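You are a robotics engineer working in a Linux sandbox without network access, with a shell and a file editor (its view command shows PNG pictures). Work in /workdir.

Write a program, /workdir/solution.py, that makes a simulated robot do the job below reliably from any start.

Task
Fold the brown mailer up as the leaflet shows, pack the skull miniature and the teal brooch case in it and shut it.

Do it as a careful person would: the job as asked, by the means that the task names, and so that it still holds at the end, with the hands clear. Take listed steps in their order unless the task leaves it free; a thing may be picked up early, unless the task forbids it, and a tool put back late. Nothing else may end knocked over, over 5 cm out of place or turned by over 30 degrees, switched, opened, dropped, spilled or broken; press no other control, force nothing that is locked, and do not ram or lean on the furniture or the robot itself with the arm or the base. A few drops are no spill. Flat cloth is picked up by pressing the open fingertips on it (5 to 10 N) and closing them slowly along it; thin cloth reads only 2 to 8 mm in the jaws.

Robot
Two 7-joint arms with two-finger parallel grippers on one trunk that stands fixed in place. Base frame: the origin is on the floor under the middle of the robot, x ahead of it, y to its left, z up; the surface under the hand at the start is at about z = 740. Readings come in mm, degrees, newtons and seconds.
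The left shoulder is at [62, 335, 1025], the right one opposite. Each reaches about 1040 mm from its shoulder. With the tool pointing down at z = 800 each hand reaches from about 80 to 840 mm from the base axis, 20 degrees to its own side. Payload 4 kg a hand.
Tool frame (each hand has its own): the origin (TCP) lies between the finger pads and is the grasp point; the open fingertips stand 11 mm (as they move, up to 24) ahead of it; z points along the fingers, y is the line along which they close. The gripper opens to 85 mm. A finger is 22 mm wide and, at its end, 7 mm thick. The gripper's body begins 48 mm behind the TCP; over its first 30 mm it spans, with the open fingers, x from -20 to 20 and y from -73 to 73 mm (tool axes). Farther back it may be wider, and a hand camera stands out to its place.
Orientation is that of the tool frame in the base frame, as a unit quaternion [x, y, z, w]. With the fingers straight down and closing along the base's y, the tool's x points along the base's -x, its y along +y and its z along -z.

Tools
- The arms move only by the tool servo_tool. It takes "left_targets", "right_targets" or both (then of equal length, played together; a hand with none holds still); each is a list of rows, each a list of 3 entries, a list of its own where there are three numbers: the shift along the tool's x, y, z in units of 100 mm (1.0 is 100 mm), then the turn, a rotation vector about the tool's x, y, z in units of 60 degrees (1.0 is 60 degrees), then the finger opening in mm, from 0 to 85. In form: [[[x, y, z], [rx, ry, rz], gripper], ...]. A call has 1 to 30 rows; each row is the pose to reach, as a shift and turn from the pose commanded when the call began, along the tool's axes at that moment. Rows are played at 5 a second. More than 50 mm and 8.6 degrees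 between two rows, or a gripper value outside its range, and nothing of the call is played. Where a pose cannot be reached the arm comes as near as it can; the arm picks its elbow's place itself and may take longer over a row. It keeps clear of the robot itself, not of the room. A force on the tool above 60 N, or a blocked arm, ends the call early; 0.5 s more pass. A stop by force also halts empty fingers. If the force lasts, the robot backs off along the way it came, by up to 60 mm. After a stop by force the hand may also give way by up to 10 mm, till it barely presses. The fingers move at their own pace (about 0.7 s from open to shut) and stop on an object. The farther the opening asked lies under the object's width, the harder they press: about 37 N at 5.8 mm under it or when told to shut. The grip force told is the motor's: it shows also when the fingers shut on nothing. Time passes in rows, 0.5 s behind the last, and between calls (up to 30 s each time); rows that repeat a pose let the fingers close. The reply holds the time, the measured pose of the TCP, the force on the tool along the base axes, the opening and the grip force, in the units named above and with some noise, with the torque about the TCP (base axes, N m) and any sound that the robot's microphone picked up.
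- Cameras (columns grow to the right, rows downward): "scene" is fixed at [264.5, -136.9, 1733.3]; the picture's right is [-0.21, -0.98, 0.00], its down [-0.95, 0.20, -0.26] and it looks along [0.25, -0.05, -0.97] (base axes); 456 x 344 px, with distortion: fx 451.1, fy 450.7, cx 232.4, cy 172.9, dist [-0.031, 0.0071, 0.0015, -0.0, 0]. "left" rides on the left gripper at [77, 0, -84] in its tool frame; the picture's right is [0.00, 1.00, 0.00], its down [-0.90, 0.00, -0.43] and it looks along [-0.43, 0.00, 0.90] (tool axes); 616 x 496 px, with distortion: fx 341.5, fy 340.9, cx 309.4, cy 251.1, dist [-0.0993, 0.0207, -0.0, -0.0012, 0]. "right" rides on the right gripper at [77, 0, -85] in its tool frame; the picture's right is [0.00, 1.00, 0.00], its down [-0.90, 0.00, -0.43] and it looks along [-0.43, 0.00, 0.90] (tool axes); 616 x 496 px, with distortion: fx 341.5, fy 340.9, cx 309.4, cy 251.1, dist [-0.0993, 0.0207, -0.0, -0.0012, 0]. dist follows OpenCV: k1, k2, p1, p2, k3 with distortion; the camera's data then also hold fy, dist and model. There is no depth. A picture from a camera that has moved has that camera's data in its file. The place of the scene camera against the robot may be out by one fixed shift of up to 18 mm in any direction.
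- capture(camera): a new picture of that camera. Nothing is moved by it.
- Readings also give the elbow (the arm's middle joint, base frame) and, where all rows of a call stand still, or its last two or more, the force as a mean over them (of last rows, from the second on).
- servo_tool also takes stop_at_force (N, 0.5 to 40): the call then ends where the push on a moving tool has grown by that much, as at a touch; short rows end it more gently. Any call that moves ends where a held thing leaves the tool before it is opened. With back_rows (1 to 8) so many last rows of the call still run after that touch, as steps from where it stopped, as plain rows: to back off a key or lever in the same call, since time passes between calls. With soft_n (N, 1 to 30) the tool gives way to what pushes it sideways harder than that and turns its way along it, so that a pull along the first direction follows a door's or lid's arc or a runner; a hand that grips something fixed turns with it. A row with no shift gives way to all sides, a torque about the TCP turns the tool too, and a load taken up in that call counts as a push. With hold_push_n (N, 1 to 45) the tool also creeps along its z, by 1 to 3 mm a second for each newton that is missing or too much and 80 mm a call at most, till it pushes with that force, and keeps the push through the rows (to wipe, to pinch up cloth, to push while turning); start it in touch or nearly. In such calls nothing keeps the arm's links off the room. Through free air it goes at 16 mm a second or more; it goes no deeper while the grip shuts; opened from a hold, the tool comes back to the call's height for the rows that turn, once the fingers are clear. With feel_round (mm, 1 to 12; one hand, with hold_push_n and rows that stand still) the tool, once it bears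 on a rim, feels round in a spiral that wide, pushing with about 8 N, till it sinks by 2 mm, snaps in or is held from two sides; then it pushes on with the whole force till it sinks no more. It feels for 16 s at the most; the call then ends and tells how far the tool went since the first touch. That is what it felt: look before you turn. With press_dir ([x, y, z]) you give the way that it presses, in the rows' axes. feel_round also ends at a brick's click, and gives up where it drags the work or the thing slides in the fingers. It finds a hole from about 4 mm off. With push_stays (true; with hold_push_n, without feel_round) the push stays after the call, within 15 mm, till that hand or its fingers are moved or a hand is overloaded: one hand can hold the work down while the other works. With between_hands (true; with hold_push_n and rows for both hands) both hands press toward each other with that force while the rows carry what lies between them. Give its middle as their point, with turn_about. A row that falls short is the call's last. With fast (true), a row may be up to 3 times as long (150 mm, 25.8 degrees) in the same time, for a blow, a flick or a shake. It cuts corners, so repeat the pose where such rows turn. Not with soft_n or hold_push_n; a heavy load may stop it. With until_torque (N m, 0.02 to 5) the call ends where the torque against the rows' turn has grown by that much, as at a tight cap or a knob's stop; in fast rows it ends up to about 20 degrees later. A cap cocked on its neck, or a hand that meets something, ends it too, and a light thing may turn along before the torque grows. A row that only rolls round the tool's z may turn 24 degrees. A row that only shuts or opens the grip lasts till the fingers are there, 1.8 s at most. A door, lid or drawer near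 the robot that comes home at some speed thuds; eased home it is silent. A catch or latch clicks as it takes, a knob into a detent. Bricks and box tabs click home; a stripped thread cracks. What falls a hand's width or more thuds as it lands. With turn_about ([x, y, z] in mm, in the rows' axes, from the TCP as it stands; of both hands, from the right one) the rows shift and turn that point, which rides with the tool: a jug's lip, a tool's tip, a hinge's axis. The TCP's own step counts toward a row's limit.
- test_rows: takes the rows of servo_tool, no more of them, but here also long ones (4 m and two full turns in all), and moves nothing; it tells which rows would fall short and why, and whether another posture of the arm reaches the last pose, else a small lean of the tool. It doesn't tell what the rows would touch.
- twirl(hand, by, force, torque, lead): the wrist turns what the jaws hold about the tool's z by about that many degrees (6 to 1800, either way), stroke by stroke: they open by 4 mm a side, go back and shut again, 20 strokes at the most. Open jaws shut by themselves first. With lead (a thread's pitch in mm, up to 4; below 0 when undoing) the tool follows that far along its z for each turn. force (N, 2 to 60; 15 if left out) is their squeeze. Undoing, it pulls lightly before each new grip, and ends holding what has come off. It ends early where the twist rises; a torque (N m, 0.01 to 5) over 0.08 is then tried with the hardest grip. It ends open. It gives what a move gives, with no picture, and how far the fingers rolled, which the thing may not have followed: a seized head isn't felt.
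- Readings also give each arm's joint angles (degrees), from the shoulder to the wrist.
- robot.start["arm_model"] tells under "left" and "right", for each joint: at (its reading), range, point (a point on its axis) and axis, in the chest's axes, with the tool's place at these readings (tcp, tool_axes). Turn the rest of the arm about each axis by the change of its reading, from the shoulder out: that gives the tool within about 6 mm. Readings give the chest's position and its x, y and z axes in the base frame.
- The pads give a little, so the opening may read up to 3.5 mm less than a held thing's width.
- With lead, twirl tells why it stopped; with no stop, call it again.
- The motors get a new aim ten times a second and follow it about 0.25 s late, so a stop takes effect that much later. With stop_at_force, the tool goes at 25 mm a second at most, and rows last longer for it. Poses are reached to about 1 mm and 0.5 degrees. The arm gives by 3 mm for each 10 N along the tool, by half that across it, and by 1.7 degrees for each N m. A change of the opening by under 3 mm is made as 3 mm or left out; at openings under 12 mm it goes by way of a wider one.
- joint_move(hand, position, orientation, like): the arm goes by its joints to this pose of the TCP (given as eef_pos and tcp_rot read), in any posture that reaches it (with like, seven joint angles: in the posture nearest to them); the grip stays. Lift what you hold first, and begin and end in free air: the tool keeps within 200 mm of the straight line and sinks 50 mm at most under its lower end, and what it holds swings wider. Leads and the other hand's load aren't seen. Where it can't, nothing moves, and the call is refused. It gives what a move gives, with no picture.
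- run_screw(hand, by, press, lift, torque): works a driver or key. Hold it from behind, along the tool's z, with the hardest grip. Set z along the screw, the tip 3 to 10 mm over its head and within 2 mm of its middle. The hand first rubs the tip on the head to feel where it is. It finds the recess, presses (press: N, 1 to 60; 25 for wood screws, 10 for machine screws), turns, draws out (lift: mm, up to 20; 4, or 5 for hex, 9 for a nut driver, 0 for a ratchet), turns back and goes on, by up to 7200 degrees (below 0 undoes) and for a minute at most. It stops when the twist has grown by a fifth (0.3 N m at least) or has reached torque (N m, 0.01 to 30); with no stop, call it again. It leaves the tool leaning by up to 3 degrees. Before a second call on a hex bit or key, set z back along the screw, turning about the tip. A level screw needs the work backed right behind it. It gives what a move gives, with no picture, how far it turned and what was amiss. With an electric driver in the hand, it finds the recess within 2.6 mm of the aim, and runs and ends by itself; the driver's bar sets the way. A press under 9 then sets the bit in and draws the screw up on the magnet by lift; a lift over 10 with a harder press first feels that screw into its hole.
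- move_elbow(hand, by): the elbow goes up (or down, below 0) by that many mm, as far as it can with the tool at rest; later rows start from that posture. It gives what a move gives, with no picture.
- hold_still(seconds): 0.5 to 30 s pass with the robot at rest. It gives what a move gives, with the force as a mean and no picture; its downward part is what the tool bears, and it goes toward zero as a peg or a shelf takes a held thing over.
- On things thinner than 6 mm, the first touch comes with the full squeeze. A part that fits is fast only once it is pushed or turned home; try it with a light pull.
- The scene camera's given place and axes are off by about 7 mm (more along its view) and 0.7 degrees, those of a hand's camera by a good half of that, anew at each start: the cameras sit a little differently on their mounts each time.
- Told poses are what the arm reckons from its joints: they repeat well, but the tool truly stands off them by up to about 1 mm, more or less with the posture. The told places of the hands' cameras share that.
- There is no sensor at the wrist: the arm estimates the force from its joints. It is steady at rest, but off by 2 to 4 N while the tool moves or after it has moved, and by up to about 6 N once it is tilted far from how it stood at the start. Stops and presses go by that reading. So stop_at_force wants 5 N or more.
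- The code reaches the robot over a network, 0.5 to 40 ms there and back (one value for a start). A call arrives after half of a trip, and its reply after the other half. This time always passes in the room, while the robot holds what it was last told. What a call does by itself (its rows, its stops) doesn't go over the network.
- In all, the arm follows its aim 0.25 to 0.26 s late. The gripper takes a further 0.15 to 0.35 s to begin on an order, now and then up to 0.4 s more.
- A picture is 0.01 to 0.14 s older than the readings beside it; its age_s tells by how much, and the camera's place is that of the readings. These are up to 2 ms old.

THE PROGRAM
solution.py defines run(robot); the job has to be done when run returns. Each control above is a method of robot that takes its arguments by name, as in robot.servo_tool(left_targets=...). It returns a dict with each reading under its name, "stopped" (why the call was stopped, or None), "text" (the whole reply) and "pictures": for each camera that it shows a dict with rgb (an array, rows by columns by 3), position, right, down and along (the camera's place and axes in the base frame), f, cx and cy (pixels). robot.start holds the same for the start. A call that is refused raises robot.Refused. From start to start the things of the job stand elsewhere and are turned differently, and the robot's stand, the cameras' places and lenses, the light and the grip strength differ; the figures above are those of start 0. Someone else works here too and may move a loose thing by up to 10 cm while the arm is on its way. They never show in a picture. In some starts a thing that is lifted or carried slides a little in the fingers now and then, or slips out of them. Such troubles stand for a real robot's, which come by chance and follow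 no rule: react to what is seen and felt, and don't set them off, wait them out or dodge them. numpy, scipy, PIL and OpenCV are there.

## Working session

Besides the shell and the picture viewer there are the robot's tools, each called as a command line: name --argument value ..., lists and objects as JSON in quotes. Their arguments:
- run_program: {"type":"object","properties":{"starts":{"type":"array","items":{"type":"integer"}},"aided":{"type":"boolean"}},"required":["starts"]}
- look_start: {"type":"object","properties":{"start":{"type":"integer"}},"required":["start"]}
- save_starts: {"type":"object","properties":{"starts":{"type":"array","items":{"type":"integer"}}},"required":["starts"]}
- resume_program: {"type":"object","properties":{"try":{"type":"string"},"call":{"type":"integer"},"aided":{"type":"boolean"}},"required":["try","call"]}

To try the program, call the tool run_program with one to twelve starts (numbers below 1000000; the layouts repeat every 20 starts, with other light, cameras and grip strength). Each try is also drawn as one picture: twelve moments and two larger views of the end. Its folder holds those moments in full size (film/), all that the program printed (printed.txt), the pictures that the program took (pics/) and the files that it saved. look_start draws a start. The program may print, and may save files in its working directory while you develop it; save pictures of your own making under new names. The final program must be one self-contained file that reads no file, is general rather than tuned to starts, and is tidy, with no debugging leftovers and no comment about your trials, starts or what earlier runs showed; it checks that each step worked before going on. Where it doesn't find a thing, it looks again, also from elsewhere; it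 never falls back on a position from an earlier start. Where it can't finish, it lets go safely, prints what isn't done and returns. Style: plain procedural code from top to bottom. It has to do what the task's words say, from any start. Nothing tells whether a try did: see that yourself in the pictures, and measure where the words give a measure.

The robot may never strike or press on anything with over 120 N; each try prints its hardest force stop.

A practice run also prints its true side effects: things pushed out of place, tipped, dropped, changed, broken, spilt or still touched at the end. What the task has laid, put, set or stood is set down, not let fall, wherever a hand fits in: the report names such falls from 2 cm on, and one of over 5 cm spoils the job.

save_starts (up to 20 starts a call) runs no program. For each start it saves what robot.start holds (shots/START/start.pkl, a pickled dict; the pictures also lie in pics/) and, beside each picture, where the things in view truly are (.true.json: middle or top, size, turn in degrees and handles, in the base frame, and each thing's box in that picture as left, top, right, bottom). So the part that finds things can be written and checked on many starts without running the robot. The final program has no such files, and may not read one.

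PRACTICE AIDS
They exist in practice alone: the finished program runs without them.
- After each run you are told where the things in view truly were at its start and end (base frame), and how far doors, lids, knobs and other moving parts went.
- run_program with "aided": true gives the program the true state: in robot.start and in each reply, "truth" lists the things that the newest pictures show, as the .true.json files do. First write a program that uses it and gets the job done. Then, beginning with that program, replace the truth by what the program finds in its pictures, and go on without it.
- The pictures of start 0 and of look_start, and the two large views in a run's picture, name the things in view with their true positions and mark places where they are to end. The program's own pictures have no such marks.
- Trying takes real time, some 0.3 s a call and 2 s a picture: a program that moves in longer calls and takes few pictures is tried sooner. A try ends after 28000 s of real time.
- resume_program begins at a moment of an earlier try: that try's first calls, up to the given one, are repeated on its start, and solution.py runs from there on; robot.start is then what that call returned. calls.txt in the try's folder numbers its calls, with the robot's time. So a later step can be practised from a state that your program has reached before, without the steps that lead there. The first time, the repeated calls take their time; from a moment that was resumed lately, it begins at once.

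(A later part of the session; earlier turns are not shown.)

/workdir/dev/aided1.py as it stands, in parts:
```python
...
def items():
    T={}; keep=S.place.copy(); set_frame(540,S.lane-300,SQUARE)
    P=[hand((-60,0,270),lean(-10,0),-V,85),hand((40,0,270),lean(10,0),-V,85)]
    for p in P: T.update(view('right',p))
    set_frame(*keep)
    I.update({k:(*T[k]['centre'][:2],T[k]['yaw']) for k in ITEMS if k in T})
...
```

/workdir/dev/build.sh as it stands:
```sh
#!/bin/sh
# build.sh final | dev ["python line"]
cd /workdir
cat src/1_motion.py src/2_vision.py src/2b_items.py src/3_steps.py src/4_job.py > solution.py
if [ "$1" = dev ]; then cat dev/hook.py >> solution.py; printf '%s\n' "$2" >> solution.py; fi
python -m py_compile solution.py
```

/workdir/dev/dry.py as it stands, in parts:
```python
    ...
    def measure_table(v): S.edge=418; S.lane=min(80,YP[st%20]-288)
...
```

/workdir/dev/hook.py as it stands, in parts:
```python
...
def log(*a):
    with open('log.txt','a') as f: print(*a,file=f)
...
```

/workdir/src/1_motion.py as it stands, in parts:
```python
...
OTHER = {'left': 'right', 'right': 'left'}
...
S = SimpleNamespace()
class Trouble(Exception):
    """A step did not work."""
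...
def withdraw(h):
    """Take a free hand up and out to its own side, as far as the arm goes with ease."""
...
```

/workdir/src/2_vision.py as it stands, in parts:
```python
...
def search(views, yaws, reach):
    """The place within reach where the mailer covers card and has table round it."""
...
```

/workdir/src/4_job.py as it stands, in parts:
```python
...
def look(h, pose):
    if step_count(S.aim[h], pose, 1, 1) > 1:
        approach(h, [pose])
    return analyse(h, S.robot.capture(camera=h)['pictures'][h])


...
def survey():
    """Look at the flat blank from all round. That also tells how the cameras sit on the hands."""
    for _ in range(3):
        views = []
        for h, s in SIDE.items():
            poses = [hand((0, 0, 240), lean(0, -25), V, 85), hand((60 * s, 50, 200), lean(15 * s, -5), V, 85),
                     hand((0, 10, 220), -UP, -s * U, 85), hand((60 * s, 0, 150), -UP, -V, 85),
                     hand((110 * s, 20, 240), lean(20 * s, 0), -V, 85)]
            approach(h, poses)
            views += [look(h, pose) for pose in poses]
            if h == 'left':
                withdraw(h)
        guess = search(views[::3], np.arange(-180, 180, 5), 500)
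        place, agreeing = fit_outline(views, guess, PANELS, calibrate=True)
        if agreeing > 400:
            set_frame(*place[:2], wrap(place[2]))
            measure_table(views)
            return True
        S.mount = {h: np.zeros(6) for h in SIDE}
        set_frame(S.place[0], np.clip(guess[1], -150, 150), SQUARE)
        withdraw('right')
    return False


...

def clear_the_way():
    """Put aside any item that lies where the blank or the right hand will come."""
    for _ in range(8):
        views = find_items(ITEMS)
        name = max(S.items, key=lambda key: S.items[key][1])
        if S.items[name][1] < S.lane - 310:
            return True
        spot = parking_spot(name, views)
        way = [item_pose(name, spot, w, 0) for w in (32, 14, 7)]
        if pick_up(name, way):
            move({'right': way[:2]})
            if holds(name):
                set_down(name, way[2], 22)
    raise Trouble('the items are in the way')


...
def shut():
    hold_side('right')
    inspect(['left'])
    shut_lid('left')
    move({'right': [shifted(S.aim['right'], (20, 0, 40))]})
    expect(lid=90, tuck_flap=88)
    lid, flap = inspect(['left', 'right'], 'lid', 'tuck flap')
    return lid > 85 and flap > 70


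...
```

```bash
cd /workdir && python - <<'E'
p='src/4_job.py'; s=open(p).read()
s=s.replace("""            withdraw(OTHER[h]) if h == 'right' or views else None
""","")
s=s.replace("""            views += [look(h, pose) for pose in poses]
        guess""","""            views += [look(h, pose) for pose in poses]
            if h == 'left':
                withdraw(h)
        guess""")
s=s.replace("            return measure_table(views)\n","            measure_table(views)\n            return True\n")
s=s.replace("""        withdraw('right')
    raise Trouble('the mailer is not to be seen')""","""        withdraw('right')
    return False""")
s=s.replace("""        if S.items[name][1] < S.lane - 310:
            return
""","""        if S.items[name][1] < S.lane - 310:
            return True
""")
s=s.replace("lambda: survey() or True","survey").replace("lambda: clear_the_way() or True","clear_the_way")
s=s.replace("return lid > 82 and flap > 70","return lid > 85 and flap > 70")
open(p,'w').write(s)
E
sed -n '/^def survey/,/^def find_items/p' src/4_job.py; dev/build.sh dev; timeout 300 python dev/dry.py 1 12 | tail -c 700
cat > dev/sum.py <<'E'
import sys,re,glob
for r in sorted(glob.glob(f'/workdir/runs/{sys.argv[1]}_start*'),key=lambda r:int(r.split('start')[-1])):
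    L=[l.rstrip() for l in open(r+'/log.txt') if 'stops so far' not in l]; out=[]; pe=0; hands=[]; sc=[]
    for l in L:
        if l.startswith('=='): tag=''.join(w[0] for w in l.split(' call')[0].split()[1:]); continue
        m=re.search(r'\] \[([-\d. ]+)\] \[[\d, ]+\]',l)
        if m:
            e=list(map(float,m.group(1).split())); 
            if max(abs(e[0]),abs(e[1]),3*abs(e[2]))>3.9: out.append(f'{tag} {l.split()[0]} err{e}')
            for k,a,b in re.findall(r'(\w+)=(-?\d+)/(-?\d+)',l):
                if abs(int(a)-int(b))>7 and not(k=='BW' and int(a)>95): out.append(f'{tag} {k}={a}/{b}')
            if tag=='stl' and 'L=' in l: out.append(' '.join(l.split()[-2:]))
        elif 'in hand' in l:
            e=list(map(float,re.search(r'\[(.*)\]',l).group(1).split()))
            if abs(e[0])>3.5 or abs(e[2]-20)>2.5: out.append(re.sub(' +',' ',l))
        elif 'picked' in l:
            if 'False' in l: out.append(f'{tag} '+l.strip())
        elif re.search(r'(teal|skull) +\d+',l):
            if 'None' in l and ' 260 ' not in l: out.append(re.sub(' +',' ',l))
        elif 'click' in l: out.append('c')
        else: out.append(f'{tag if L.index(l) else ""} '+re.sub(' +',' ',l)[:150])
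    print(r.split('/')[-1],'; '.join(out))
E
python dev/sum.py 051 | cut -c1-600
```

```text
def survey():
    """Look at the flat blank from all round. That also tells how the cameras sit on the hands."""
    for _ in range(3):
        views = []
        for h, s in SIDE.items():
            poses = [hand((0, 0, 240), lean(0, -25), V, 85), hand((60 * s, 50, 200), lean(15 * s, -5), V, 85),
                     hand((0, 10, 220), -UP, -s * U, 85), hand((60 * s, 0, 150), -UP, -V, 85),
                     hand((110 * s, 20, 240), lean(20 * s, 0), -V, 85)]
            approach(h, poses)
            views += [look(h, pose) for pose in poses]
            if h == 'left':
                withdraw(h)
        guess = search(views[::3], np.arange(-180, 180, 5), 500)
        place, agreeing = fit_outline(views, guess, PANELS, calibrate=True)
        if agreeing > 400:
            set_frame(*place[:2], wrap(place[2]))
            measure_table(views)
            return True
        S.mount = {h: np.zeros(6) for h in SIDE}
        set_frame(S.place[0], np.clip(guess[1], -150, 150), SQUARE)
        withdraw('right')
    return False


def find_items(names):
j4) r:19(j5) J | Not done: lock the right side, lock the left side, pack the teal brooch case, pack the skull miniature, bend the flaps of the lid, shut the lid.
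t 460 cpu 6

## 12 s l:16(j7) r:22(j7) J wall 101 | ctw r:15(j5) Jrrr z994 x732 y-294..-57 wall 109 | fbw l:16(j6) r:17(j5) Jrrrrrr z984 x742 y-269..-37 wall 129 | ffw l:20(j4) r:24(j4) Jrrr z987 x724 y-233..-30 wall 94 | dfe l:25(j7) r:40(j4) J | tel l:14(j4) Jlll z997 x745 y90..372 | ter l:16(j5) r:16(j4) Jlrrr z997 x737 y-251..293 | sbw r:21(j6) J | lsr l:32(j4) r:20(j5) J | Not done: lock the right side, lock the left side, pack the teal brooch case, pack the skull miniature, bend the flaps of the lid, shut the lid.
t 492 cpu 6
051_start0 c; c;  239 skull 55 0.34 None ([589.0, -328.0, 748.0], -90.0);  239 skull 55 0.30 None ([589.0, -328.0, 748.0], -90.0); L=90/92 TF=88/88; stl end t 621.5 clock 1266
051_start5 mrftm  ! 43 ['stopped in row 7 (right hand): the held thing left the tool; the commanded pose is now the measured one'];  51 skull 20 0.32 None ([568.0, -224.0, 748.0], -106.0); mrftm picked 51 False 85.3;  58 skull 20 0.41 None ([568.0, -224.0, 748.0], -106.0); mrftm picked 58 False 85.3; ltrs  FAILED 237; ltrs  FAILED 250; ltrs  FAILED 263; ltrs end t 520.0 clock 1038
051_start7 c;  223 skull 55 0.48 None ([571.0, -261.0, 748.0], 143.0);  223 skull 55 0.51 None ([571.0, -261.0, 748.0], 143.0); L=74/76 TF=104/101; stl  FAILED 293; L=88/84 TF=90/95; stl end t 652.8 clock 1337
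051_start12 ftre  ! 187 ['the right wrist leant on something, up to 37 N']; ftre 193 err[4.8, -1.0, -1.1]; stbwu 199 err[5.3, -1.1, -1.3]; c; ltrs 212 err[5.4, 0.7, 0.3]; c; ltls 234 err[4.0, 1.3, 0.6];  256 skull 55 0.51 None ([506.0, -259.0, 748.0], -38.0); ptsm end t 518.4 clock 1017
```

run_program --starts '[41,43,44,46,48,50,52,54]' --aided true

```text
start 41: the program ran to its end; ended at 758 s after 354 calls; force stops 0; side effects: none; picture: runs/058_start41/film.png
truly, at the start (base frame, mm): brown mailer middle [624.0, -6.0, 741.0], turned -90.0 degrees; skull miniature middle [575.0, -276.0, 748.0], turned 144.0 degrees; brown mailer inside top [628.0, -6.0, 743.0], turned -90.0 degrees; teal brooch case middle [537.0, -388.0, 748.0], turned -15.0 degrees; brown mailer front wall middle [544.0, -6.0, 741.0], turned to 0.0 degrees (shut 90.0, open 0.0); brown mailer left front ear middle [546.0, 97.0, 741.0], turned to -0.0 degrees (shut 90.0, open 0.0); brown mailer right front ear middle [544.0, -108.0, 741.0], turned to -0.0 degrees (shut 90.0, open 0.0); brown mailer left outer wall middle [625.0, 106.0, 741.0], turned to -0.0 degrees (shut 90.0, open 0.0); brown mailer left wall top middle [626.0, 139.0, 741.0], turned to -0.0 degrees (shut 90.0, open 0.0); brown mailer left inner wall middle [626.0, 170.0, 741.0], turned to -0.0 degrees (shut 90.0, open 0.0); brown mailer right outer wall middle [623.0, -119.0, 741.0], turned to -0.0 degrees (shut 90.0, open 0.0); brown mailer right wall top middle [623.0, -151.0, 741.0], turned to -0.0 degrees (shut 90.0, open 0.0); brown mailer back wall middle [705.0, -7.0, 741.0], turned to -0.0 degrees (shut 90.0, open 0.0); brown mailer left back ear middle [704.0, 95.0, 741.0], turned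 to 0.0 degrees (shut 90.0, open 0.0); brown mailer right inner wall middle [623.0, -183.0, 741.0], turned to -0.0 degrees (shut 90.0, open 0.0); brown mailer right back ear middle [703.0, -109.0, 741.0], turned to 0.0 degrees (shut 90.0, open 0.0)
truly, at the end (base frame, mm): brown mailer middle [451.0, 143.0, 741.0], turned -77.0 degrees; skull miniature middle [463.0, 110.0, 751.0], turned 102.0 degrees; brown mailer right wall top middle [469.0, 65.0, 799.0], turned to 93.3 degrees (shut 90.0, open 0.0); brown mailer left wall top middle [433.0, 221.0, 800.0], turned to 89.1 degrees (shut 90.0, open 0.0); brown mailer right lid wing middle [464.0, 77.0, 787.0], turned to 103.3 degrees (shut 90.0, open 0.0); brown mailer right outer wall middle [470.0, 61.0, 771.0], turned to 89.5 degrees (shut 90.0, open 0.0); brown mailer right inner wall middle [468.0, 68.0, 771.0], turned to 86.0 degrees (shut 90.0, open 0.0); brown mailer lid middle [452.0, 143.0, 807.0], turned to 79.6 degrees (shut 90.0, open 0.0); brown mailer left lid wing middle [433.0, 208.0, 787.0], turned to 102.2 degrees (shut 90.0, open 0.0); brown mailer left outer wall middle [432.0, 224.0, 771.0], turned to 89.5 degrees (shut 90.0, open 0.0); brown mailer tuck flap middle [404.0, 132.0, 790.0], turned to 98.5 degrees (shut 90.0, open 0.0); brown mailer back wall middle [501.0, 154.0, 771.0], turned to 91.2 degrees (shut 90.0, open 0.0); brown mailer front wall middle [401.0, 131.0, 770.0], turned to 89.6 degrees (shut 90.0, open 0.0); press platen middle [598.0, 305.0, 761.0], turned 0.0 degrees; yellow painting block middle [500.0, 490.0, 749.0], turned -90.0 degrees; white painting block middle [500.0, 570.0, 749.0], turned -90.0 degrees
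truly, parts that move: brown mailer front wall turns from 90 (shut) to 0 (open) degrees: 0 at the start, 0 to 159.3 on the way, 89.6 at the end; brown mailer left front ear turns from 90 (shut) to 0 (open) degrees: -0 at the start, -72.3 to 169.8 on the way, 89.4 at the end; brown mailer right front ear turns from 90 (shut) to 0 (open) degrees: -0 at the start, -72.1 to 171.8 on the way, 90 at the end; brown mailer left outer wall turns from 90 (shut) to 0 (open) degrees: -0 at the start, -0 to 90.4 on the way, 89.5 at the end; brown mailer left wall top turns from 90 (shut) to 0 (open) degrees: -0 at the start, -0 to 99.1 on the way, 89.1 at the end; brown mailer left inner wall turns from 90 (shut) to 0 (open) degrees: -0 at the start, -0 to 107.7 on the way, 90.2 at the end; brown mailer right outer wall turns from 90 (shut) to 0 (open) degrees: -0 at the start, -0 to 90.4 on the way, 89.5 at the end; brown mailer right wall top turns from 90 (shut) to 0 (open) degrees: -0 at the start, -0.4 to 99 on the way, 93.3 at the end
check failed: bend the flaps of the lid
check failed: bend the flaps of the lid
The mailer is folded, packed and shut.

start 43: the program ran to its end; ended at 611 s after 298 calls; force stops 0; side effects: none; picture: runs/058_start43/film.png
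truly, at the start (base frame, mm): brown mailer middle [565.0, 19.0, 741.0], turned -81.0 degrees; skull miniature middle [563.0, -308.0, 748.0], turned -136.0 degrees; brown mailer inside top [569.0, 20.0, 743.0], turned -81.0 degrees; teal brooch case middle [471.0, -172.0, 748.0], turned 39.0 degrees; brown mailer left wall top middle [543.0, 163.0, 741.0], turned to -0.0 degrees (shut 90.0, open 0.0); brown mailer left outer wall middle [548.0, 131.0, 741.0], turned to -0.0 degrees (shut 90.0, open 0.0); brown mailer left inner wall middle [538.0, 194.0, 741.0], turned to -0.0 degrees (shut 90.0, open 0.0); brown mailer left front ear middle [471.0, 108.0, 741.0], turned to -0.0 degrees (shut 90.0, open 0.0); brown mailer left back ear middle [627.0, 133.0, 741.0], turned to 0.0 degrees (shut 90.0, open 0.0); leaflet middle [740.0, -367.0, 873.0], turned -90.0 degrees; brown mailer front wall middle [486.0, 7.0, 741.0], turned to 0.0 degrees (shut 90.0, open 0.0); press platen middle [598.0, 305.0, 761.0], turned 0.0 degrees; brown mailer back wall middle [645.0, 32.0, 741.0], turned to -0.0 degrees (shut 90.0, open 0.0); brown mailer left lid wing middle [709.0, 136.0, 741.0], turned to 0.0 degrees (shut 90.0, open 0.0); brown mailer right inner wall middle [592.0, -155.0, 741.0], turned to -0.0 degrees (shut 90.0, open 0.0); brown mailer lid middle [723.0, 44.0, 741.0], turned to -0.0 degrees (shut 90.0, open 0.0)
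truly, at the end (base frame, mm): brown mailer right wall top middle [509.0, -63.0, 800.0], turned to 90.2 degrees (shut 90.0, open 0.0); brown mailer left wall top middle [521.0, 97.0, 800.0], turned to 90.4 degrees (shut 90.0, open 0.0); brown mailer right lid wing middle [512.0, -50.0, 777.0], turned to 103.3 degrees (shut 90.0, open 0.0); brown mailer right outer wall middle [509.0, -66.0, 771.0], turned to 89.5 degrees (shut 90.0, open 0.0); brown mailer right inner wall middle [509.0, -59.0, 771.0], turned to 89.1 degrees (shut 90.0, open 0.0); brown mailer lid middle [516.0, 17.0, 798.0], turned to 91.5 degrees (shut 90.0, open 0.0); brown mailer left lid wing middle [522.0, 85.0, 777.0], turned to 99.7 degrees (shut 90.0, open 0.0); brown mailer left outer wall middle [521.0, 101.0, 771.0], turned to 89.5 degrees (shut 90.0, open 0.0); brown mailer left inner wall middle [521.0, 94.0, 771.0], turned to 88.9 degrees (shut 90.0, open 0.0); brown mailer back wall middle [566.0, 14.0, 771.0], turned to 90.6 degrees (shut 90.0, open 0.0); brown mailer tuck flap middle [467.0, 21.0, 770.0], turned to 88.0 degrees (shut 90.0, open 0.0); brown mailer front wall middle [464.0, 21.0, 770.0], turned to 89.8 degrees (shut 90.0, open 0.0); press platen middle [598.0, 305.0, 761.0], turned 0.0 degrees; leaflet middle [740.0, -367.0, 873.0], turned -90.0 degrees; yellow painting block middle [500.0, 490.0, 749.0], turned -90.0 degrees
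truly, parts that move: brown mailer left wall top turns from 90 (shut) to 0 (open) degrees: -0 at the start, -0 to 99.1 on the way, 90.4 at the end; brown mailer left outer wall turns from 90 (shut) to 0 (open) degrees: -0 at the start, -0 to 90.3 on the way, 89.5 at the end; brown mailer left inner wall turns from 90 (shut) to 0 (open) degrees: -0 at the start, -0 to 110 on the way, 88.9 at the end; brown mailer left front ear turns from 90 (shut) to 0 (open) degrees: -0 at the start, -65.9 to 170.5 on the way, 89.4 at the end; brown mailer left back ear turns from 90 (shut) to 0 (open) degrees: 0 at the start, -78.8 to 163.2 on the way, 89.4 at the end; brown mailer front wall turns from 90 (shut) to 0 (open) degrees: 0 at the start, 0 to 157.3 on the way, 89.8 at the end; brown mailer back wall turns from 90 (shut) to 0 (open) degrees: -0 at the start, -0 to 164.6 on the way, 90.6 at the end; brown mailer left lid wing turns from 90 (shut) to 0 (open) degrees: 0 at the start, 0 to 172 on the way, 99.7 at the end
The mailer is folded, packed and shut.

start 44: the program ran to its end; ended at 522 s after 273 calls; force stops 0; side effects: none; picture: runs/058_start44/film.png
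truly, at the start (base frame, mm): brown mailer middle [514.0, 47.0, 741.0], turned -98.0 degrees; skull miniature middle [503.0, -239.0, 748.0], turned 139.0 degrees; brown mailer inside top [518.0, 46.0, 743.0], turned -98.0 degrees; teal brooch case middle [616.0, -188.0, 748.0], turned -43.0 degrees; brown mailer left wall top middle [534.0, 190.0, 741.0], turned to -0.0 degrees (shut 90.0, open 0.0); brown mailer left outer wall middle [529.0, 158.0, 741.0], turned to -0.0 degrees (shut 90.0, open 0.0); brown mailer left inner wall middle [538.0, 222.0, 741.0], turned to -0.0 degrees (shut 90.0, open 0.0); brown mailer left front ear middle [450.0, 159.0, 741.0], turned to -0.0 degrees (shut 90.0, open 0.0); brown mailer left back ear middle [606.0, 138.0, 741.0], turned to 0.0 degrees (shut 90.0, open 0.0); brown mailer front wall middle [435.0, 58.0, 741.0], turned to 0.0 degrees (shut 90.0, open 0.0); brown mailer right inner wall middle [490.0, -128.0, 741.0], turned to -0.0 degrees (shut 90.0, open 0.0); brown mailer back wall middle [594.0, 36.0, 741.0], turned to -0.0 degrees (shut 90.0, open 0.0); press platen middle [598.0, 355.0, 761.0], turned 0.0 degrees; brown mailer right wall top middle [494.0, -97.0, 741.0], turned to -0.0 degrees (shut 90.0, open 0.0); brown mailer left lid wing middle [685.0, 117.0, 741.0], turned to 0.0 degrees (shut 90.0, open 0.0); brown mailer right outer wall middle [499.0, -65.0, 741.0], turned to -0.0 degrees (shut 90.0, open 0.0)
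truly, at the end (base frame, mm): brown mailer middle [514.0, 66.0, 741.0], turned -90.0 degrees; skull miniature middle [486.0, -281.0, 748.0], turned 90.0 degrees; brown mailer inside top [518.0, 66.0, 743.0], turned -90.0 degrees; teal brooch case middle [590.0, -317.0, 748.0], turned 0.0 degrees; brown mailer left lid wing middle [565.0, 159.0, 850.0], turned to 1.2 degrees (shut 90.0, open 0.0); brown mailer tuck flap middle [565.0, 66.0, 925.0], turned to -0.0 degrees (shut 90.0, open 0.0); brown mailer left wall top middle [514.0, 146.0, 799.0], turned to 94.2 degrees (shut 90.0, open 0.0); brown mailer right lid wing middle [565.0, -27.0, 850.0], turned to 1.3 degrees (shut 90.0, open 0.0); brown mailer left outer wall middle [514.0, 149.0, 771.0], turned to 89.5 degrees (shut 90.0, open 0.0); brown mailer left inner wall middle [514.0, 142.0, 771.0], turned to 85.1 degrees (shut 90.0, open 0.0); brown mailer lid middle [566.0, 66.0, 849.0], turned to 0.9 degrees (shut 90.0, open 0.0); brown mailer right wall top middle [513.0, -14.0, 800.0], turned to 89.4 degrees (shut 90.0, open 0.0); brown mailer front wall middle [462.0, 66.0, 770.0], turned to 89.8 degrees (shut 90.0, open 0.0); brown mailer right outer wall middle [513.0, -18.0, 771.0], turned to 89.5 degrees (shut 90.0, open 0.0); brown mailer right front ear middle [484.0, -14.0, 769.0], turned to 89.4 degrees (shut 90.0, open 0.0); brown mailer right inner wall middle [513.0, -11.0, 771.0], turned to 89.9 degrees (shut 90.0, open 0.0)
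truly, parts that move: brown mailer left wall top turns from 90 (shut) to 0 (open) degrees: -0 at the start, -0 to 99.2 on the way, 94.2 at the end; brown mailer left outer wall turns from 90 (shut) to 0 (open) degrees: -0 at the start, -0 to 90.3 on the way, 89.5 at the end; brown mailer left inner wall turns from 90 (shut) to 0 (open) degrees: -0 at the start, -0 to 109.2 on the way, 85.1 at the end; brown mailer left front ear turns from 90 (shut) to 0 (open) degrees: -0 at the start, -68.1 to 168.4 on the way, 89.4 at the end; brown mailer left back ear turns from 90 (shut) to 0 (open) degrees: 0 at the start, -78.8 to 164.7 on the way, 89.4 at the end; brown mailer front wall turns from 90 (shut) to 0 (open) degrees: 0 at the start, 0 to 157.9 on the way, 89.8 at the end; brown mailer right inner wall turns from 90 (shut) to 0 (open) degrees: -0 at the start, -0 to 109.8 on the way, 89.9 at the end; brown mailer back wall turns from 90 (shut) to 0 (open) degrees: -0 at the start, -0 to 164.9 on the way, 89.3 at the end
check failed: pack the teal brooch case
check failed: pack the teal brooch case
check failed: pack the teal brooch case
check failed: pack the teal brooch case
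check failed: pack the teal brooch case
check failed: pack the teal brooch case
Not done: pack the teal brooch case, pack the skull miniature, bend the flaps of the lid, shut the lid.

start 46: the program ran to its end; ended at 641 s after 315 calls; force stops 0; side effects: none; picture: runs/058_start46/film.png
truly, at the start (base frame, mm): brown mailer middle [514.0, -21.0, 741.0], turned -78.0 degrees; skull miniature middle [500.0, -289.0, 748.0], turned 171.0 degrees; brown mailer inside top [518.0, -20.0, 743.0], turned -78.0 degrees; teal brooch case middle [468.0, -408.0, 748.0], turned 24.0 degrees; brown mailer left front ear middle [415.0, 63.0, 741.0], turned to -0.0 degrees (shut 90.0, open 0.0); brown mailer front wall middle [435.0, -37.0, 741.0], turned to 0.0 degrees (shut 90.0, open 0.0); brown mailer left outer wall middle [491.0, 89.0, 741.0], turned to -0.0 degrees (shut 90.0, open 0.0); brown mailer left wall top middle [484.0, 121.0, 741.0], turned to -0.0 degrees (shut 90.0, open 0.0); brown mailer left inner wall middle [478.0, 152.0, 741.0], turned to -0.0 degrees (shut 90.0, open 0.0); leaflet middle [721.0, -416.0, 873.0], turned -96.0 degrees; brown mailer right front ear middle [457.0, -137.0, 741.0], turned to -0.0 degrees (shut 90.0, open 0.0); brown mailer left back ear middle [570.0, 96.0, 741.0], turned to 0.0 degrees (shut 90.0, open 0.0); brown mailer back wall middle [593.0, -4.0, 741.0], turned to -0.0 degrees (shut 90.0, open 0.0); brown mailer right outer wall middle [536.0, -131.0, 741.0], turned to -0.0 degrees (shut 90.0, open 0.0); brown mailer right inner wall middle [549.0, -193.0, 741.0], turned to -0.0 degrees (shut 90.0, open 0.0); brown mailer right wall top middle [543.0, -163.0, 741.0], turned to -0.0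 degrees (shut 90.0, open 0.0)
truly, at the end (base frame, mm): brown mailer right wall top middle [513.0, -120.0, 799.0], turned to 93.3 degrees (shut 90.0, open 0.0); brown mailer left wall top middle [517.0, 41.0, 799.0], turned to 90.7 degrees (shut 90.0, open 0.0); brown mailer right lid wing middle [514.0, -107.0, 777.0], turned to 103.3 degrees (shut 90.0, open 0.0); brown mailer right outer wall middle [513.0, -123.0, 771.0], turned to 89.5 degrees (shut 90.0, open 0.0); brown mailer right inner wall middle [513.0, -116.0, 771.0], turned to 85.9 degrees (shut 90.0, open 0.0); brown mailer left lid wing middle [517.0, 29.0, 776.0], turned to 98.7 degrees (shut 90.0, open 0.0); brown mailer left outer wall middle [517.0, 44.0, 771.0], turned to 89.5 degrees (shut 90.0, open 0.0); brown mailer left inner wall middle [516.0, 37.0, 771.0], turned to 88.5 degrees (shut 90.0, open 0.0); brown mailer lid middle [515.0, -39.0, 797.0], turned to 91.4 degrees (shut 90.0, open 0.0); brown mailer left front ear middle [487.0, 41.0, 769.0], turned to 89.4 degrees (shut 90.0, open 0.0); brown mailer back wall middle [566.0, -41.0, 771.0], turned to 91.3 degrees (shut 90.0, open 0.0); brown mailer tuck flap middle [466.0, -38.0, 769.0], turned to 88.2 degrees (shut 90.0, open 0.0); brown mailer front wall middle [463.0, -38.0, 770.0], turned to 89.2 degrees (shut 90.0, open 0.0); press platen middle [598.0, 255.0, 761.0], turned 0.0 degrees; leaflet middle [721.0, -416.0, 873.0], turned -96.0 degrees; yellow painting block middle [500.0, 440.0, 749.0], turned -90.0 degrees
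truly, parts that move: brown mailer left front ear turns from 90 (shut) to 0 (open) degrees: -0 at the start, -66.4 to 170.4 on the way, 89.4 at the end; brown mailer front wall turns from 90 (shut) to 0 (open) degrees: 0 at the start, 0 to 157.4 on the way, 89.2 at the end; brown mailer left outer wall turns from 90 (shut) to 0 (open) degrees: -0 at the start, -0 to 90.4 on the way, 89.5 at the end; brown mailer left wall top turns from 90 (shut) to 0 (open) degrees: -0 at the start, -0 to 99.2 on the way, 90.7 at the end; brown mailer left inner wall turns from 90 (shut) to 0 (open) degrees: -0 at the start, -0 to 109.5 on the way, 88.5 at the end; brown mailer right front ear turns from 90 (shut) to 0 (open) degrees: -0 at the start, -55.5 to 172 on the way, 89.4 at the end; brown mailer left back ear turns from 90 (shut) to 0 (open) degrees: 0 at the start, -78.8 to 164 on the way, 89.5 at the end; brown mailer back wall turns from 90 (shut) to 0 (open) degrees: -0 at the start, -0 to 165.3 on the way, 91.3 at the end
The mailer is folded, packed and shut.

start 48: the program ran to its end; ended at 215 s after 191 calls; force stops 0; side effects: none; picture: runs/058_start48/film.png
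truly, at the start (base frame, mm): brown mailer middle [519.0, 53.0, 741.0], turned -72.0 degrees; skull miniature middle [582.0, -351.0, 748.0], turned -111.0 degrees; brown mailer inside top [523.0, 54.0, 743.0], turned -72.0 degrees; teal brooch case middle [615.0, -234.0, 748.0], turned -103.0 degrees; brown mailer left outer wall middle [484.0, 160.0, 741.0], turned to -0.0 degrees (shut 90.0, open 0.0); brown mailer left wall top middle [474.0, 191.0, 741.0], turned to -0.0 degrees (shut 90.0, open 0.0); brown mailer left back ear middle [562.0, 175.0, 741.0], turned to 0.0 degrees (shut 90.0, open 0.0); brown mailer left inner wall middle [464.0, 221.0, 741.0], turned to -0.0 degrees (shut 90.0, open 0.0); brown mailer left front ear middle [412.0, 126.0, 741.0], turned to -0.0 degrees (shut 90.0, open 0.0); brown mailer left lid wing middle [642.0, 191.0, 741.0], turned to 0.0 degrees (shut 90.0, open 0.0); brown mailer back wall middle [596.0, 78.0, 741.0], turned to -0.0 degrees (shut 90.0, open 0.0); brown mailer front wall middle [443.0, 28.0, 741.0], turned to 0.0 degrees (shut 90.0, open 0.0); brown mailer lid middle [670.0, 103.0, 741.0], turned to -0.0 degrees (shut 90.0, open 0.0); press platen middle [598.0, 355.0, 761.0], turned 0.0 degrees; brown mailer right inner wall middle [574.0, -115.0, 741.0], turned to -0.0 degrees (shut 90.0, open 0.0); brown mailer right front ear middle [476.0, -69.0, 741.0], turned to -0.0 degrees (shut 90.0, open 0.0)
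truly, at the end (base frame, mm): brown mailer middle [519.0, 53.0, 741.0], turned -72.0 degrees; skull miniature middle [582.0, -351.0, 748.0], turned -111.0 degrees; brown mailer inside top [523.0, 54.0, 743.0], turned -72.0 degrees; teal brooch case middle [615.0, -234.0, 748.0], turned -103.0 degrees; brown mailer left inner wall middle [464.0, 221.0, 741.0], turned to -0.0 degrees (shut 90.0, open 0.0); brown mailer left wall top middle [474.0, 191.0, 741.0], turned to -0.0 degrees (shut 90.0, open 0.0); brown mailer left outer wall middle [484.0, 160.0, 741.0], turned to -0.0 degrees (shut 90.0, open 0.0); brown mailer left back ear middle [562.0, 175.0, 741.0], turned to 0.0 degrees (shut 90.0, open 0.0); brown mailer right inner wall middle [574.0, -115.0, 741.0], turned to -0.0 degrees (shut 90.0, open 0.0); press platen middle [598.0, 355.0, 761.0], turned 0.0 degrees; brown mailer right wall top middle [564.0, -85.0, 741.0], turned to -0.0 degrees (shut 90.0, open 0.0); brown mailer right front ear middle [476.0, -69.0, 741.0], turned to -0.0 degrees (shut 90.0, open 0.0); brown mailer left front ear middle [412.0, 126.0, 741.0], turned to -0.0 degrees (shut 90.0, open 0.0); brown mailer right outer wall middle [554.0, -54.0, 741.0], turned to -0.0 degrees (shut 90.0, open 0.0); brown mailer left lid wing middle [642.0, 191.0, 741.0], turned to 0.0 degrees (shut 90.0, open 0.0); leaflet middle [779.0, -307.0, 873.0], turned -93.0 degrees
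truly, parts that move: brown mailer left outer wall turns from 90 (shut) to 0 (open) degrees: -0 at the start, -0 to -0 on the way, -0 at the end; brown mailer left wall top turns from 90 (shut) to 0 (open) degrees: -0 at the start, -0 to -0 on the way, -0 at the end; brown mailer left back ear turns from 90 (shut) to 0 (open) degrees: 0 at the start, 0 to 0 on the way, 0 at the end; brown mailer left inner wall turns from 90 (shut) to 0 (open) degrees: -0 at the start, -0 to -0 on the way, -0 at the end; brown mailer left front ear turns from 90 (shut) to 0 (open) degrees: -0 at the start, -0 to -0 on the way, -0 at the end; brown mailer left lid wing turns from 90 (shut) to 0 (open) degrees: 0 at the start, 0 to 0 on the way, 0 at the end; brown mailer back wall turns from 90 (shut) to 0 (open) degrees: -0 at the start, -0 to -0 on the way, -0 at the end; brown mailer front wall turns from 90 (shut) to 0 (open) degrees: 0 at the start, 0 to 0 on the way, 0 at the end
Trouble: the items are in the way
Trouble: the items are in the way
Not done: make room for the mailer, fold the back wall, fold the front wall, draw the mailer from the edge, fold the left ears, fold the right ears, stand the back wall upright, lock the right side, lock the left side, pack the teal brooch case, pack the skull miniature, bend the flaps of the lid, shut the lid.

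start 50: the program ran to its end; ended at 628 s after 308 calls; force stops 0; side effects: none; picture: runs/058_start50/film.png
truly, at the start (base frame, mm): brown mailer middle [625.0, 102.0, 741.0], turned -50.0 degrees; skull miniature middle [593.0, -342.0, 748.0], turned 26.0 degrees; brown mailer inside top [628.0, 105.0, 743.0], turned -50.0 degrees; teal brooch case middle [493.0, -152.0, 748.0], turned -137.0 degrees; brown mailer left outer wall middle [553.0, 189.0, 741.0], turned to -0.0 degrees (shut 90.0, open 0.0); brown mailer left wall top middle [533.0, 214.0, 741.0], turned to -0.0 degrees (shut 90.0, open 0.0); brown mailer left front ear middle [499.0, 131.0, 741.0], turned to -0.0 degrees (shut 90.0, open 0.0); brown mailer left inner wall middle [513.0, 238.0, 741.0], turned to -0.0 degrees (shut 90.0, open 0.0); brown mailer left back ear middle [621.0, 231.0, 741.0], turned to 0.0 degrees (shut 90.0, open 0.0); brown mailer front wall middle [563.0, 51.0, 741.0], turned to 0.0 degrees (shut 90.0, open 0.0); brown mailer back wall middle [687.0, 154.0, 741.0], turned to -0.0 degrees (shut 90.0, open 0.0); press platen middle [598.0, 355.0, 761.0], turned 0.0 degrees; brown mailer left lid wing middle [689.0, 276.0, 741.0], turned to 0.0 degrees (shut 90.0, open 0.0); brown mailer right front ear middle [630.0, -27.0, 741.0], turned to -0.0 degrees (shut 90.0, open 0.0); brown mailer lid middle [748.0, 204.0, 741.0], turned to -0.0 degrees (shut 90.0, open 0.0); brown mailer right outer wall middle [697.0, 15.0, 741.0], turned to -0.0 degrees (shut 90.0, open 0.0)
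truly, at the end (base frame, mm): brown mailer middle [509.0, 67.0, 741.0], turned -92.0 degrees; brown mailer right wall top middle [507.0, -13.0, 800.0], turned to 87.7 degrees (shut 90.0, open 0.0); brown mailer left wall top middle [512.0, 147.0, 799.0], turned to 94.3 degrees (shut 90.0, open 0.0); brown mailer right lid wing middle [508.0, 0.0, 778.0], turned to 103.3 degrees (shut 90.0, open 0.0); brown mailer right outer wall middle [506.0, -17.0, 771.0], turned to 89.5 degrees (shut 90.0, open 0.0); brown mailer right inner wall middle [507.0, -10.0, 772.0], turned to 91.6 degrees (shut 90.0, open 0.0); brown mailer left lid wing middle [512.0, 135.0, 777.0], turned to 99.0 degrees (shut 90.0, open 0.0); brown mailer lid middle [510.0, 67.0, 798.0], turned to 90.6 degrees (shut 90.0, open 0.0); brown mailer left outer wall middle [512.0, 150.0, 771.0], turned to 89.5 degrees (shut 90.0, open 0.0); brown mailer left inner wall middle [511.0, 143.0, 771.0], turned to 85.0 degrees (shut 90.0, open 0.0); brown mailer back wall middle [560.0, 65.0, 771.0], turned to 91.0 degrees (shut 90.0, open 0.0); brown mailer tuck flap middle [460.0, 68.0, 771.0], turned to 89.0 degrees (shut 90.0, open 0.0); brown mailer front wall middle [457.0, 68.0, 770.0], turned to 89.4 degrees (shut 90.0, open 0.0); press platen middle [602.0, 371.0, 761.0], turned -5.0 degrees; yellow painting block middle [500.0, 540.0, 749.0], turned -90.0 degrees; leaflet middle [802.0, -330.0, 873.0], turned -90.0 degrees
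truly, parts that move: brown mailer left outer wall turns from 90 (shut) to 0 (open) degrees: -0 at the start, -0 to 90.3 on the way, 89.5 at the end; brown mailer left wall top turns from 90 (shut) to 0 (open) degrees: -0 at the start, -0 to 99.2 on the way, 94.3 at the end; brown mailer left front ear turns from 90 (shut) to 0 (open) degrees: -0 at the start, -65.8 to 170.1 on the way, 89.4 at the end; brown mailer left inner wall turns from 90 (shut) to 0 (open) degrees: -0 at the start, -0 to 109.7 on the way, 85 at the end; brown mailer left back ear turns from 90 (shut) to 0 (open) degrees: 0 at the start, -77.4 to 164.4 on the way, 89.5 at the end; brown mailer front wall turns from 90 (shut) to 0 (open) degrees: 0 at the start, 0 to 157.3 on the way, 89.4 at the end; brown mailer back wall turns from 90 (shut) to 0 (open) degrees: -0 at the start, -0 to 163.4 on the way, 91 at the end; brown mailer left lid wing turns from 90 (shut) to 0 (open) degrees: 0 at the start, 0 to 172 on the way, 99 at the end
The mailer is folded, packed and shut.

start 52: the program ran to its end; ended at 654 s after 319 calls; force stops 0; side effects: none; picture: runs/058_start52/film.png
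truly, at the start (base frame, mm): brown mailer middle [593.0, 97.0, 741.0], turned 153.0 degrees; skull miniature middle [555.0, -234.0, 748.0], turned -17.0 degrees; brown mailer inside top [592.0, 93.0, 743.0], turned 153.0 degrees; teal brooch case middle [462.0, -343.0, 748.0], turned -7.0 degrees; brown mailer right front ear middle [538.0, 214.0, 741.0], turned to -0.0 degrees (shut 90.0, open 0.0); brown mailer right outer wall middle [493.0, 148.0, 741.0], turned to -0.0 degrees (shut 90.0, open 0.0); brown mailer right wall top middle [464.0, 163.0, 741.0], turned to -0.0 degrees (shut 90.0, open 0.0); brown mailer right inner wall middle [436.0, 177.0, 741.0], turned to -0.0 degrees (shut 90.0, open 0.0); brown mailer front wall middle [630.0, 168.0, 741.0], turned to 0.0 degrees (shut 90.0, open 0.0); brown mailer right back ear middle [466.0, 73.0, 741.0], turned to 0.0 degrees (shut 90.0, open 0.0); press platen middle [598.0, 355.0, 761.0], turned 0.0 degrees; brown mailer back wall middle [557.0, 25.0, 741.0], turned to -0.0 degrees (shut 90.0, open 0.0); brown mailer right lid wing middle [438.0, -3.0, 741.0], turned to 0.0 degrees (shut 90.0, open 0.0); brown mailer tuck flap middle [487.0, -112.0, 741.0], turned to -0.0 degrees (shut 90.0, open 0.0); brown mailer left front ear middle [721.0, 121.0, 741.0], turned to -0.0 degrees (shut 90.0, open 0.0); brown mailer left outer wall middle [694.0, 46.0, 741.0], turned to -0.0 degrees (shut 90.0, open 0.0)
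truly, at the end (base frame, mm): brown mailer middle [512.0, 66.0, 741.0], turned -94.0 degrees; brown mailer right wall top middle [506.0, -14.0, 799.0], turned to 91.1 degrees (shut 90.0, open 0.0); brown mailer left wall top middle [517.0, 146.0, 799.0], turned to 92.9 degrees (shut 90.0, open 0.0); brown mailer right lid wing middle [508.0, -1.0, 777.0], turned to 103.3 degrees (shut 90.0, open 0.0); brown mailer right outer wall middle [506.0, -17.0, 771.0], turned to 89.5 degrees (shut 90.0, open 0.0); brown mailer right inner wall middle [507.0, -10.0, 771.0], turned to 88.2 degrees (shut 90.0, open 0.0); brown mailer lid middle [512.0, 66.0, 797.0], turned to 91.4 degrees (shut 90.0, open 0.0); brown mailer left lid wing middle [517.0, 135.0, 776.0], turned to 98.7 degrees (shut 90.0, open 0.0); brown mailer left outer wall middle [517.0, 149.0, 771.0], turned to 89.5 degrees (shut 90.0, open 0.0); brown mailer left inner wall middle [517.0, 142.0, 771.0], turned to 86.4 degrees (shut 90.0, open 0.0); brown mailer left front ear middle [488.0, 148.0, 769.0], turned to 89.4 degrees (shut 90.0, open 0.0); brown mailer back wall middle [563.0, 63.0, 771.0], turned to 91.1 degrees (shut 90.0, open 0.0); brown mailer tuck flap middle [463.0, 69.0, 770.0], turned to 88.2 degrees (shut 90.0, open 0.0); brown mailer front wall middle [460.0, 70.0, 770.0], turned to 89.3 degrees (shut 90.0, open 0.0); press platen middle [598.0, 355.0, 761.0], turned 0.0 degrees; leaflet middle [778.0, -293.0, 873.0], turned -88.0 degrees
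truly, parts that move: brown mailer right front ear turns from 90 (shut) to 0 (open) degrees: -0 at the start, -55.3 to 172 on the way, 89.4 at the end; brown mailer right outer wall turns from 90 (shut) to 0 (open) degrees: -0 at the start, -0.1 to 90.4 on the way, 89.5 at the end; brown mailer right wall top turns from 90 (shut) to 0 (open) degrees: -0 at the start, -0.6 to 99 on the way, 91.1 at the end; brown mailer right inner wall turns from 90 (shut) to 0 (open) degrees: -0 at the start, -0 to 109.6 on the way, 88.2 at the end; brown mailer front wall turns from 90 (shut) to 0 (open) degrees: 0 at the start, 0 to 157.2 on the way, 89.3 at the end; brown mailer right back ear turns from 90 (shut) to 0 (open) degrees: 0 at the start, -78.8 to 163.4 on the way, 89.4 at the end; brown mailer back wall turns from 90 (shut) to 0 (open) degrees: -0 at the start, -0 to 165 on the way, 91.1 at the end; brown mailer right lid wing turns from 90 (shut) to 0 (open) degrees: 0 at the start, 0 to 172 on the way, 103.3 at the end
The mailer is folded, packed and shut.

start 54: the program ran to its end; ended at 637 s after 319 calls; force stops 0; side effects: none; picture: runs/058_start54/film.png
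truly, at the start (base frame, mm): brown mailer middle [579.0, -43.0, 741.0], turned -56.0 degrees; skull miniature middle [511.0, -284.0, 748.0], turned 176.0 degrees; brown mailer inside top [583.0, -41.0, 743.0], turned -56.0 degrees; teal brooch case middle [633.0, -298.0, 748.0], turned 124.0 degrees; blue painting block middle [500.0, 600.0, 749.0], turned -90.0 degrees; white painting block middle [500.0, 520.0, 749.0], turned -90.0 degrees; yellow painting block middle [500.0, 440.0, 749.0], turned -90.0 degrees; fittings board middle [523.0, 780.0, 748.0], turned -90.0 degrees; mounted film middle [653.0, 802.0, 823.0], turned -90.0 degrees; register pin middle [553.0, 830.0, 764.0], turned -90.0 degrees; leaflet middle [802.0, 530.0, 873.0], turned -90.0 degrees; film holder middle [650.0, 802.0, 756.0], turned -90.0 degrees; brown mailer right front ear middle [571.0, -172.0, 741.0], turned to -0.0 degrees (shut 90.0, open 0.0); press platen middle [598.0, 255.0, 761.0], turned 0.0 degrees; leaflet middle [802.0, -425.0, 873.0], turned -90.0 degrees; brown mailer front wall middle [513.0, -88.0, 741.0], turned to 0.0 degrees (shut 90.0, open 0.0)
truly, at the end (base frame, mm): brown mailer middle [517.0, -38.0, 741.0], turned -91.0 degrees; skull miniature middle [525.0, -380.0, 748.0], turned 90.0 degrees; brown mailer inside top [521.0, -38.0, 743.0], turned -91.0 degrees; teal brooch case middle [581.0, -480.0, 748.0], turned 90.0 degrees; brown mailer right lid wing middle [569.0, -131.0, 850.0], turned to 1.1 degrees (shut 90.0, open 0.0); brown mailer left lid wing middle [572.0, 55.0, 850.0], turned to -0.1 degrees (shut 90.0, open 0.0); brown mailer tuck flap middle [572.0, -38.0, 925.0], turned to -0.0 degrees (shut 90.0, open 0.0); brown mailer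 right wall top middle [516.0, -118.0, 799.0], turned to 91.8 degrees (shut 90.0, open 0.0); brown mailer left inner wall middle [520.0, 131.0, 763.0], turned to 1.7 degrees (shut 90.0, open 0.0); brown mailer right front ear middle [487.0, -117.0, 769.0], turned to 89.4 degrees (shut 90.0, open 0.0); brown mailer left front ear middle [490.0, 43.0, 769.0], turned to 87.9 degrees (shut 90.0, open 0.0); brown mailer right outer wall middle [516.0, -121.0, 771.0], turned to 89.5 degrees (shut 90.0, open 0.0); brown mailer right inner wall middle [516.0, -114.0, 771.0], turned to 87.5 degrees (shut 90.0, open 0.0); brown mailer lid middle [571.0, -38.0, 849.0], turned to -0.0 degrees (shut 90.0, open 0.0); brown mailer right back ear middle [546.0, -118.0, 769.0], turned to 89.4 degrees (shut 90.0, open 0.0); brown mailer left back ear middle [552.0, 54.0, 769.0], turned to 56.6 degrees (shut 90.0, open 0.0)
truly, parts that move: brown mailer right front ear turns from 90 (shut) to 0 (open) degrees: -0 at the start, -55.4 to 172 on the way, 89.4 at the end; brown mailer front wall turns from 90 (shut) to 0 (open) degrees: 0 at the start, 0 to 157.5 on the way, 90.3 at the end; brown mailer left wall top turns from 90 (shut) to 0 (open) degrees: -0 at the start, -0 to 71.8 on the way, 37 at the end; brown mailer left inner wall turns from 90 (shut) to 0 (open) degrees: -0 at the start, -1.3 to 15.7 on the way, 1.7 at the end; brown mailer left outer wall turns from 90 (shut) to 0 (open) degrees: -0 at the start, -0.1 to 7.5 on the way, 0 at the end; brown mailer left back ear turns from 90 (shut) to 0 (open) degrees: 0 at the start, -78.8 to 95.6 on the way, 56.6 at the end; brown mailer left front ear turns from 90 (shut) to 0 (open) degrees: -0 at the start, -66.5 to 171.8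 on the way, 87.9 at the end; brown mailer left lid wing turns from 90 (shut) to 0 (open) degrees: 0 at the start, -0.2 to 1.5 on the way, -0.1 at the end
Trouble: a pose is out of reach
check failed: lock the left side
check failed: lock the left side
check failed: lock the left side
Not done: lock the left side, pack the teal brooch case, pack the skull miniature, bend the flaps of the lid, shut the lid.
```

```bash
cd /workdir && python dev/sum.py $(ls runs | tail -1 | cut -d_ -f1)
```

```text
058_start41 c; c;  in hand 243 [-0.1 -0.9 26.9] tilt 12 yaw 90.0; btfotl RW=50/104; btfotl  FAILED 276; btfotl 303 err[3.5, -146.9, 0.6]; btfotl L=24/-1; btfotl TF=-2/51; btfotl LW=58/103; btfotl  FAILED 303; btfotl 331 err[17.8, 4.7, 0.2]; btfotl L=52/2; btfotl LW=86/102; L=86/80 TF=96/98; stl end t 757.8 clock 1751
058_start43 c; c;  in hand 221 [-0.1 0.2 25.8] tilt 12 yaw 1.0; L=88/92 TF=88/88; stl end t 611.0 clock 1487
058_start44 c; c;  232 teal 20 0.16 None ([590.0, -317.0, 748.0], 0.0); pttbc picked 232 False 85.2; pttbc  FAILED 232;  239 teal 20 0.17 None ([590.0, -317.0, 748.0], 0.0); pttbc picked 239 False 85.2; pttbc  FAILED 239;  246 teal 20 0.16 None ([590.0, -317.0, 748.0], 0.0); pttbc picked 246 False 85.2; pttbc  FAILED 246;  253 teal 20 0.24 None ([590.0, -317.0, 748.0], 0.0); pttbc picked 253 False 85.2; pttbc  FAILED 253; pttbc picked 260 False 85.2; pttbc  FAILED 260;  267 teal 20 0.14 None ([590.0, -317.0, 748.0], 0.0); pttbc picked 267 False 85.2; pttbc  FAILED 267; pttbc end t 521.5 clock 1216
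058_start46 c; c; L=90/91 TF=84/88; stl end t 641.1 clock 1473
058_start48  34 teal 20 0.17 None ([615.0, -234.0, 748.0], -103.0); mrftm picked 34 False 85.1;  43 teal 20 0.18 None ([615.0, -234.0, 748.0], -103.0); mrftm picked 43 False 85.1;  52 teal 20 0.21 None ([615.0, -234.0, 748.0], -103.0); mrftm picked 52 False 85.1;  61 teal 20 0.21 None ([615.0, -234.0, 748.0], -103.0); mrftm picked 61 False 85.1;  70 teal 20 0.17 None ([615.0, -234.0, 748.0], -103.0); mrftm picked 70 False 85.1;  79 teal 20 0.12 None ([615.0, -234.0, 748.0], -103.0); mrftm picked 79 False 85.1;  88 teal 20 0.18 None ([615.0, -234.0, 748.0], -103.0); mrftm picked 88 False 85.1;  97 teal 20 0.15 None ([615.0, -234.0, 748.0], -103.0); mrftm picked 97 False 85.1; mrftm  TROUBLE 97 the items are in the way;  114 teal 20 0.18 None ([615.0, -234.0, 748.0], -103.0); mrftm picked 114 False 85.1;  123 teal 20 0.21 None ([615.0, -234.0, 748.0], -103.0); mrftm picked 123 False 85.1;  132 teal 20 0.19 None ([615.0, -234.0, 748.0], -103.0); mrftm picked 132 False 85.1;  141 teal 20 0.19 None ([615.0, -234.0, 748.0], -103.0); mrftm picked 141 False 85.1;  150 teal 20 0.16 None ([615.0, -234.0, 748.0], -103.0); mrftm picked 150 False 85.1;  159 teal 20 0.13 None ([615.0, -234.0, 748.0], -103.0); mrftm picked 159 False 85.1;  168 teal 20 0.17 None ([615.0, -234.0, 748.0], -103.0); mrftm picked 168 False 85.1;  177 teal 20 0.15 None ([615.0, -234.0, 748.0], -103.0); mrftm picked 177 False 85.1; mrftm  TROUBLE 177 the items are in the way; mrftm end t 214.5 clock 389
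058_start50 ftbw 104 err[4.3, 1.7, 1.2]; c; c;  in hand 254 [-0.9 0.8 23.9] tilt 12 yaw 89.0; L=90/91 TF=86/89; stl end t 628.5 clock 1538
058_start52 c; c; L=90/91 TF=86/88; stl end t 654.4 clock 1593
058_start54 ftbw  ! 98 ["right hand out of reach, approached as far as the arm can: row 4 (row 4: the arm would meet the robot's body; short by 10.0 mm and 2.0 degrees; ftbw  TROUBLE 98 a pose is out of reach; ftle LFE=80/88; ftre 206 err[3.8, -0.9, -2.2]; stbwu 212 err[3.4, -0.9, -2.1]; c; ltrs 227 err[4.0, 1.1, -0.3]; ltls 257 err[4.4, 0.8, -0.6]; ltls  FAILED 257; ltls 285 err[4.5, 0.4, 0.3]; ltls  FAILED 285; ltls 313 err[4.7, 0.7, 0.1]; ltls  FAILED 313; ltls end t 637.2 clock 1587
```

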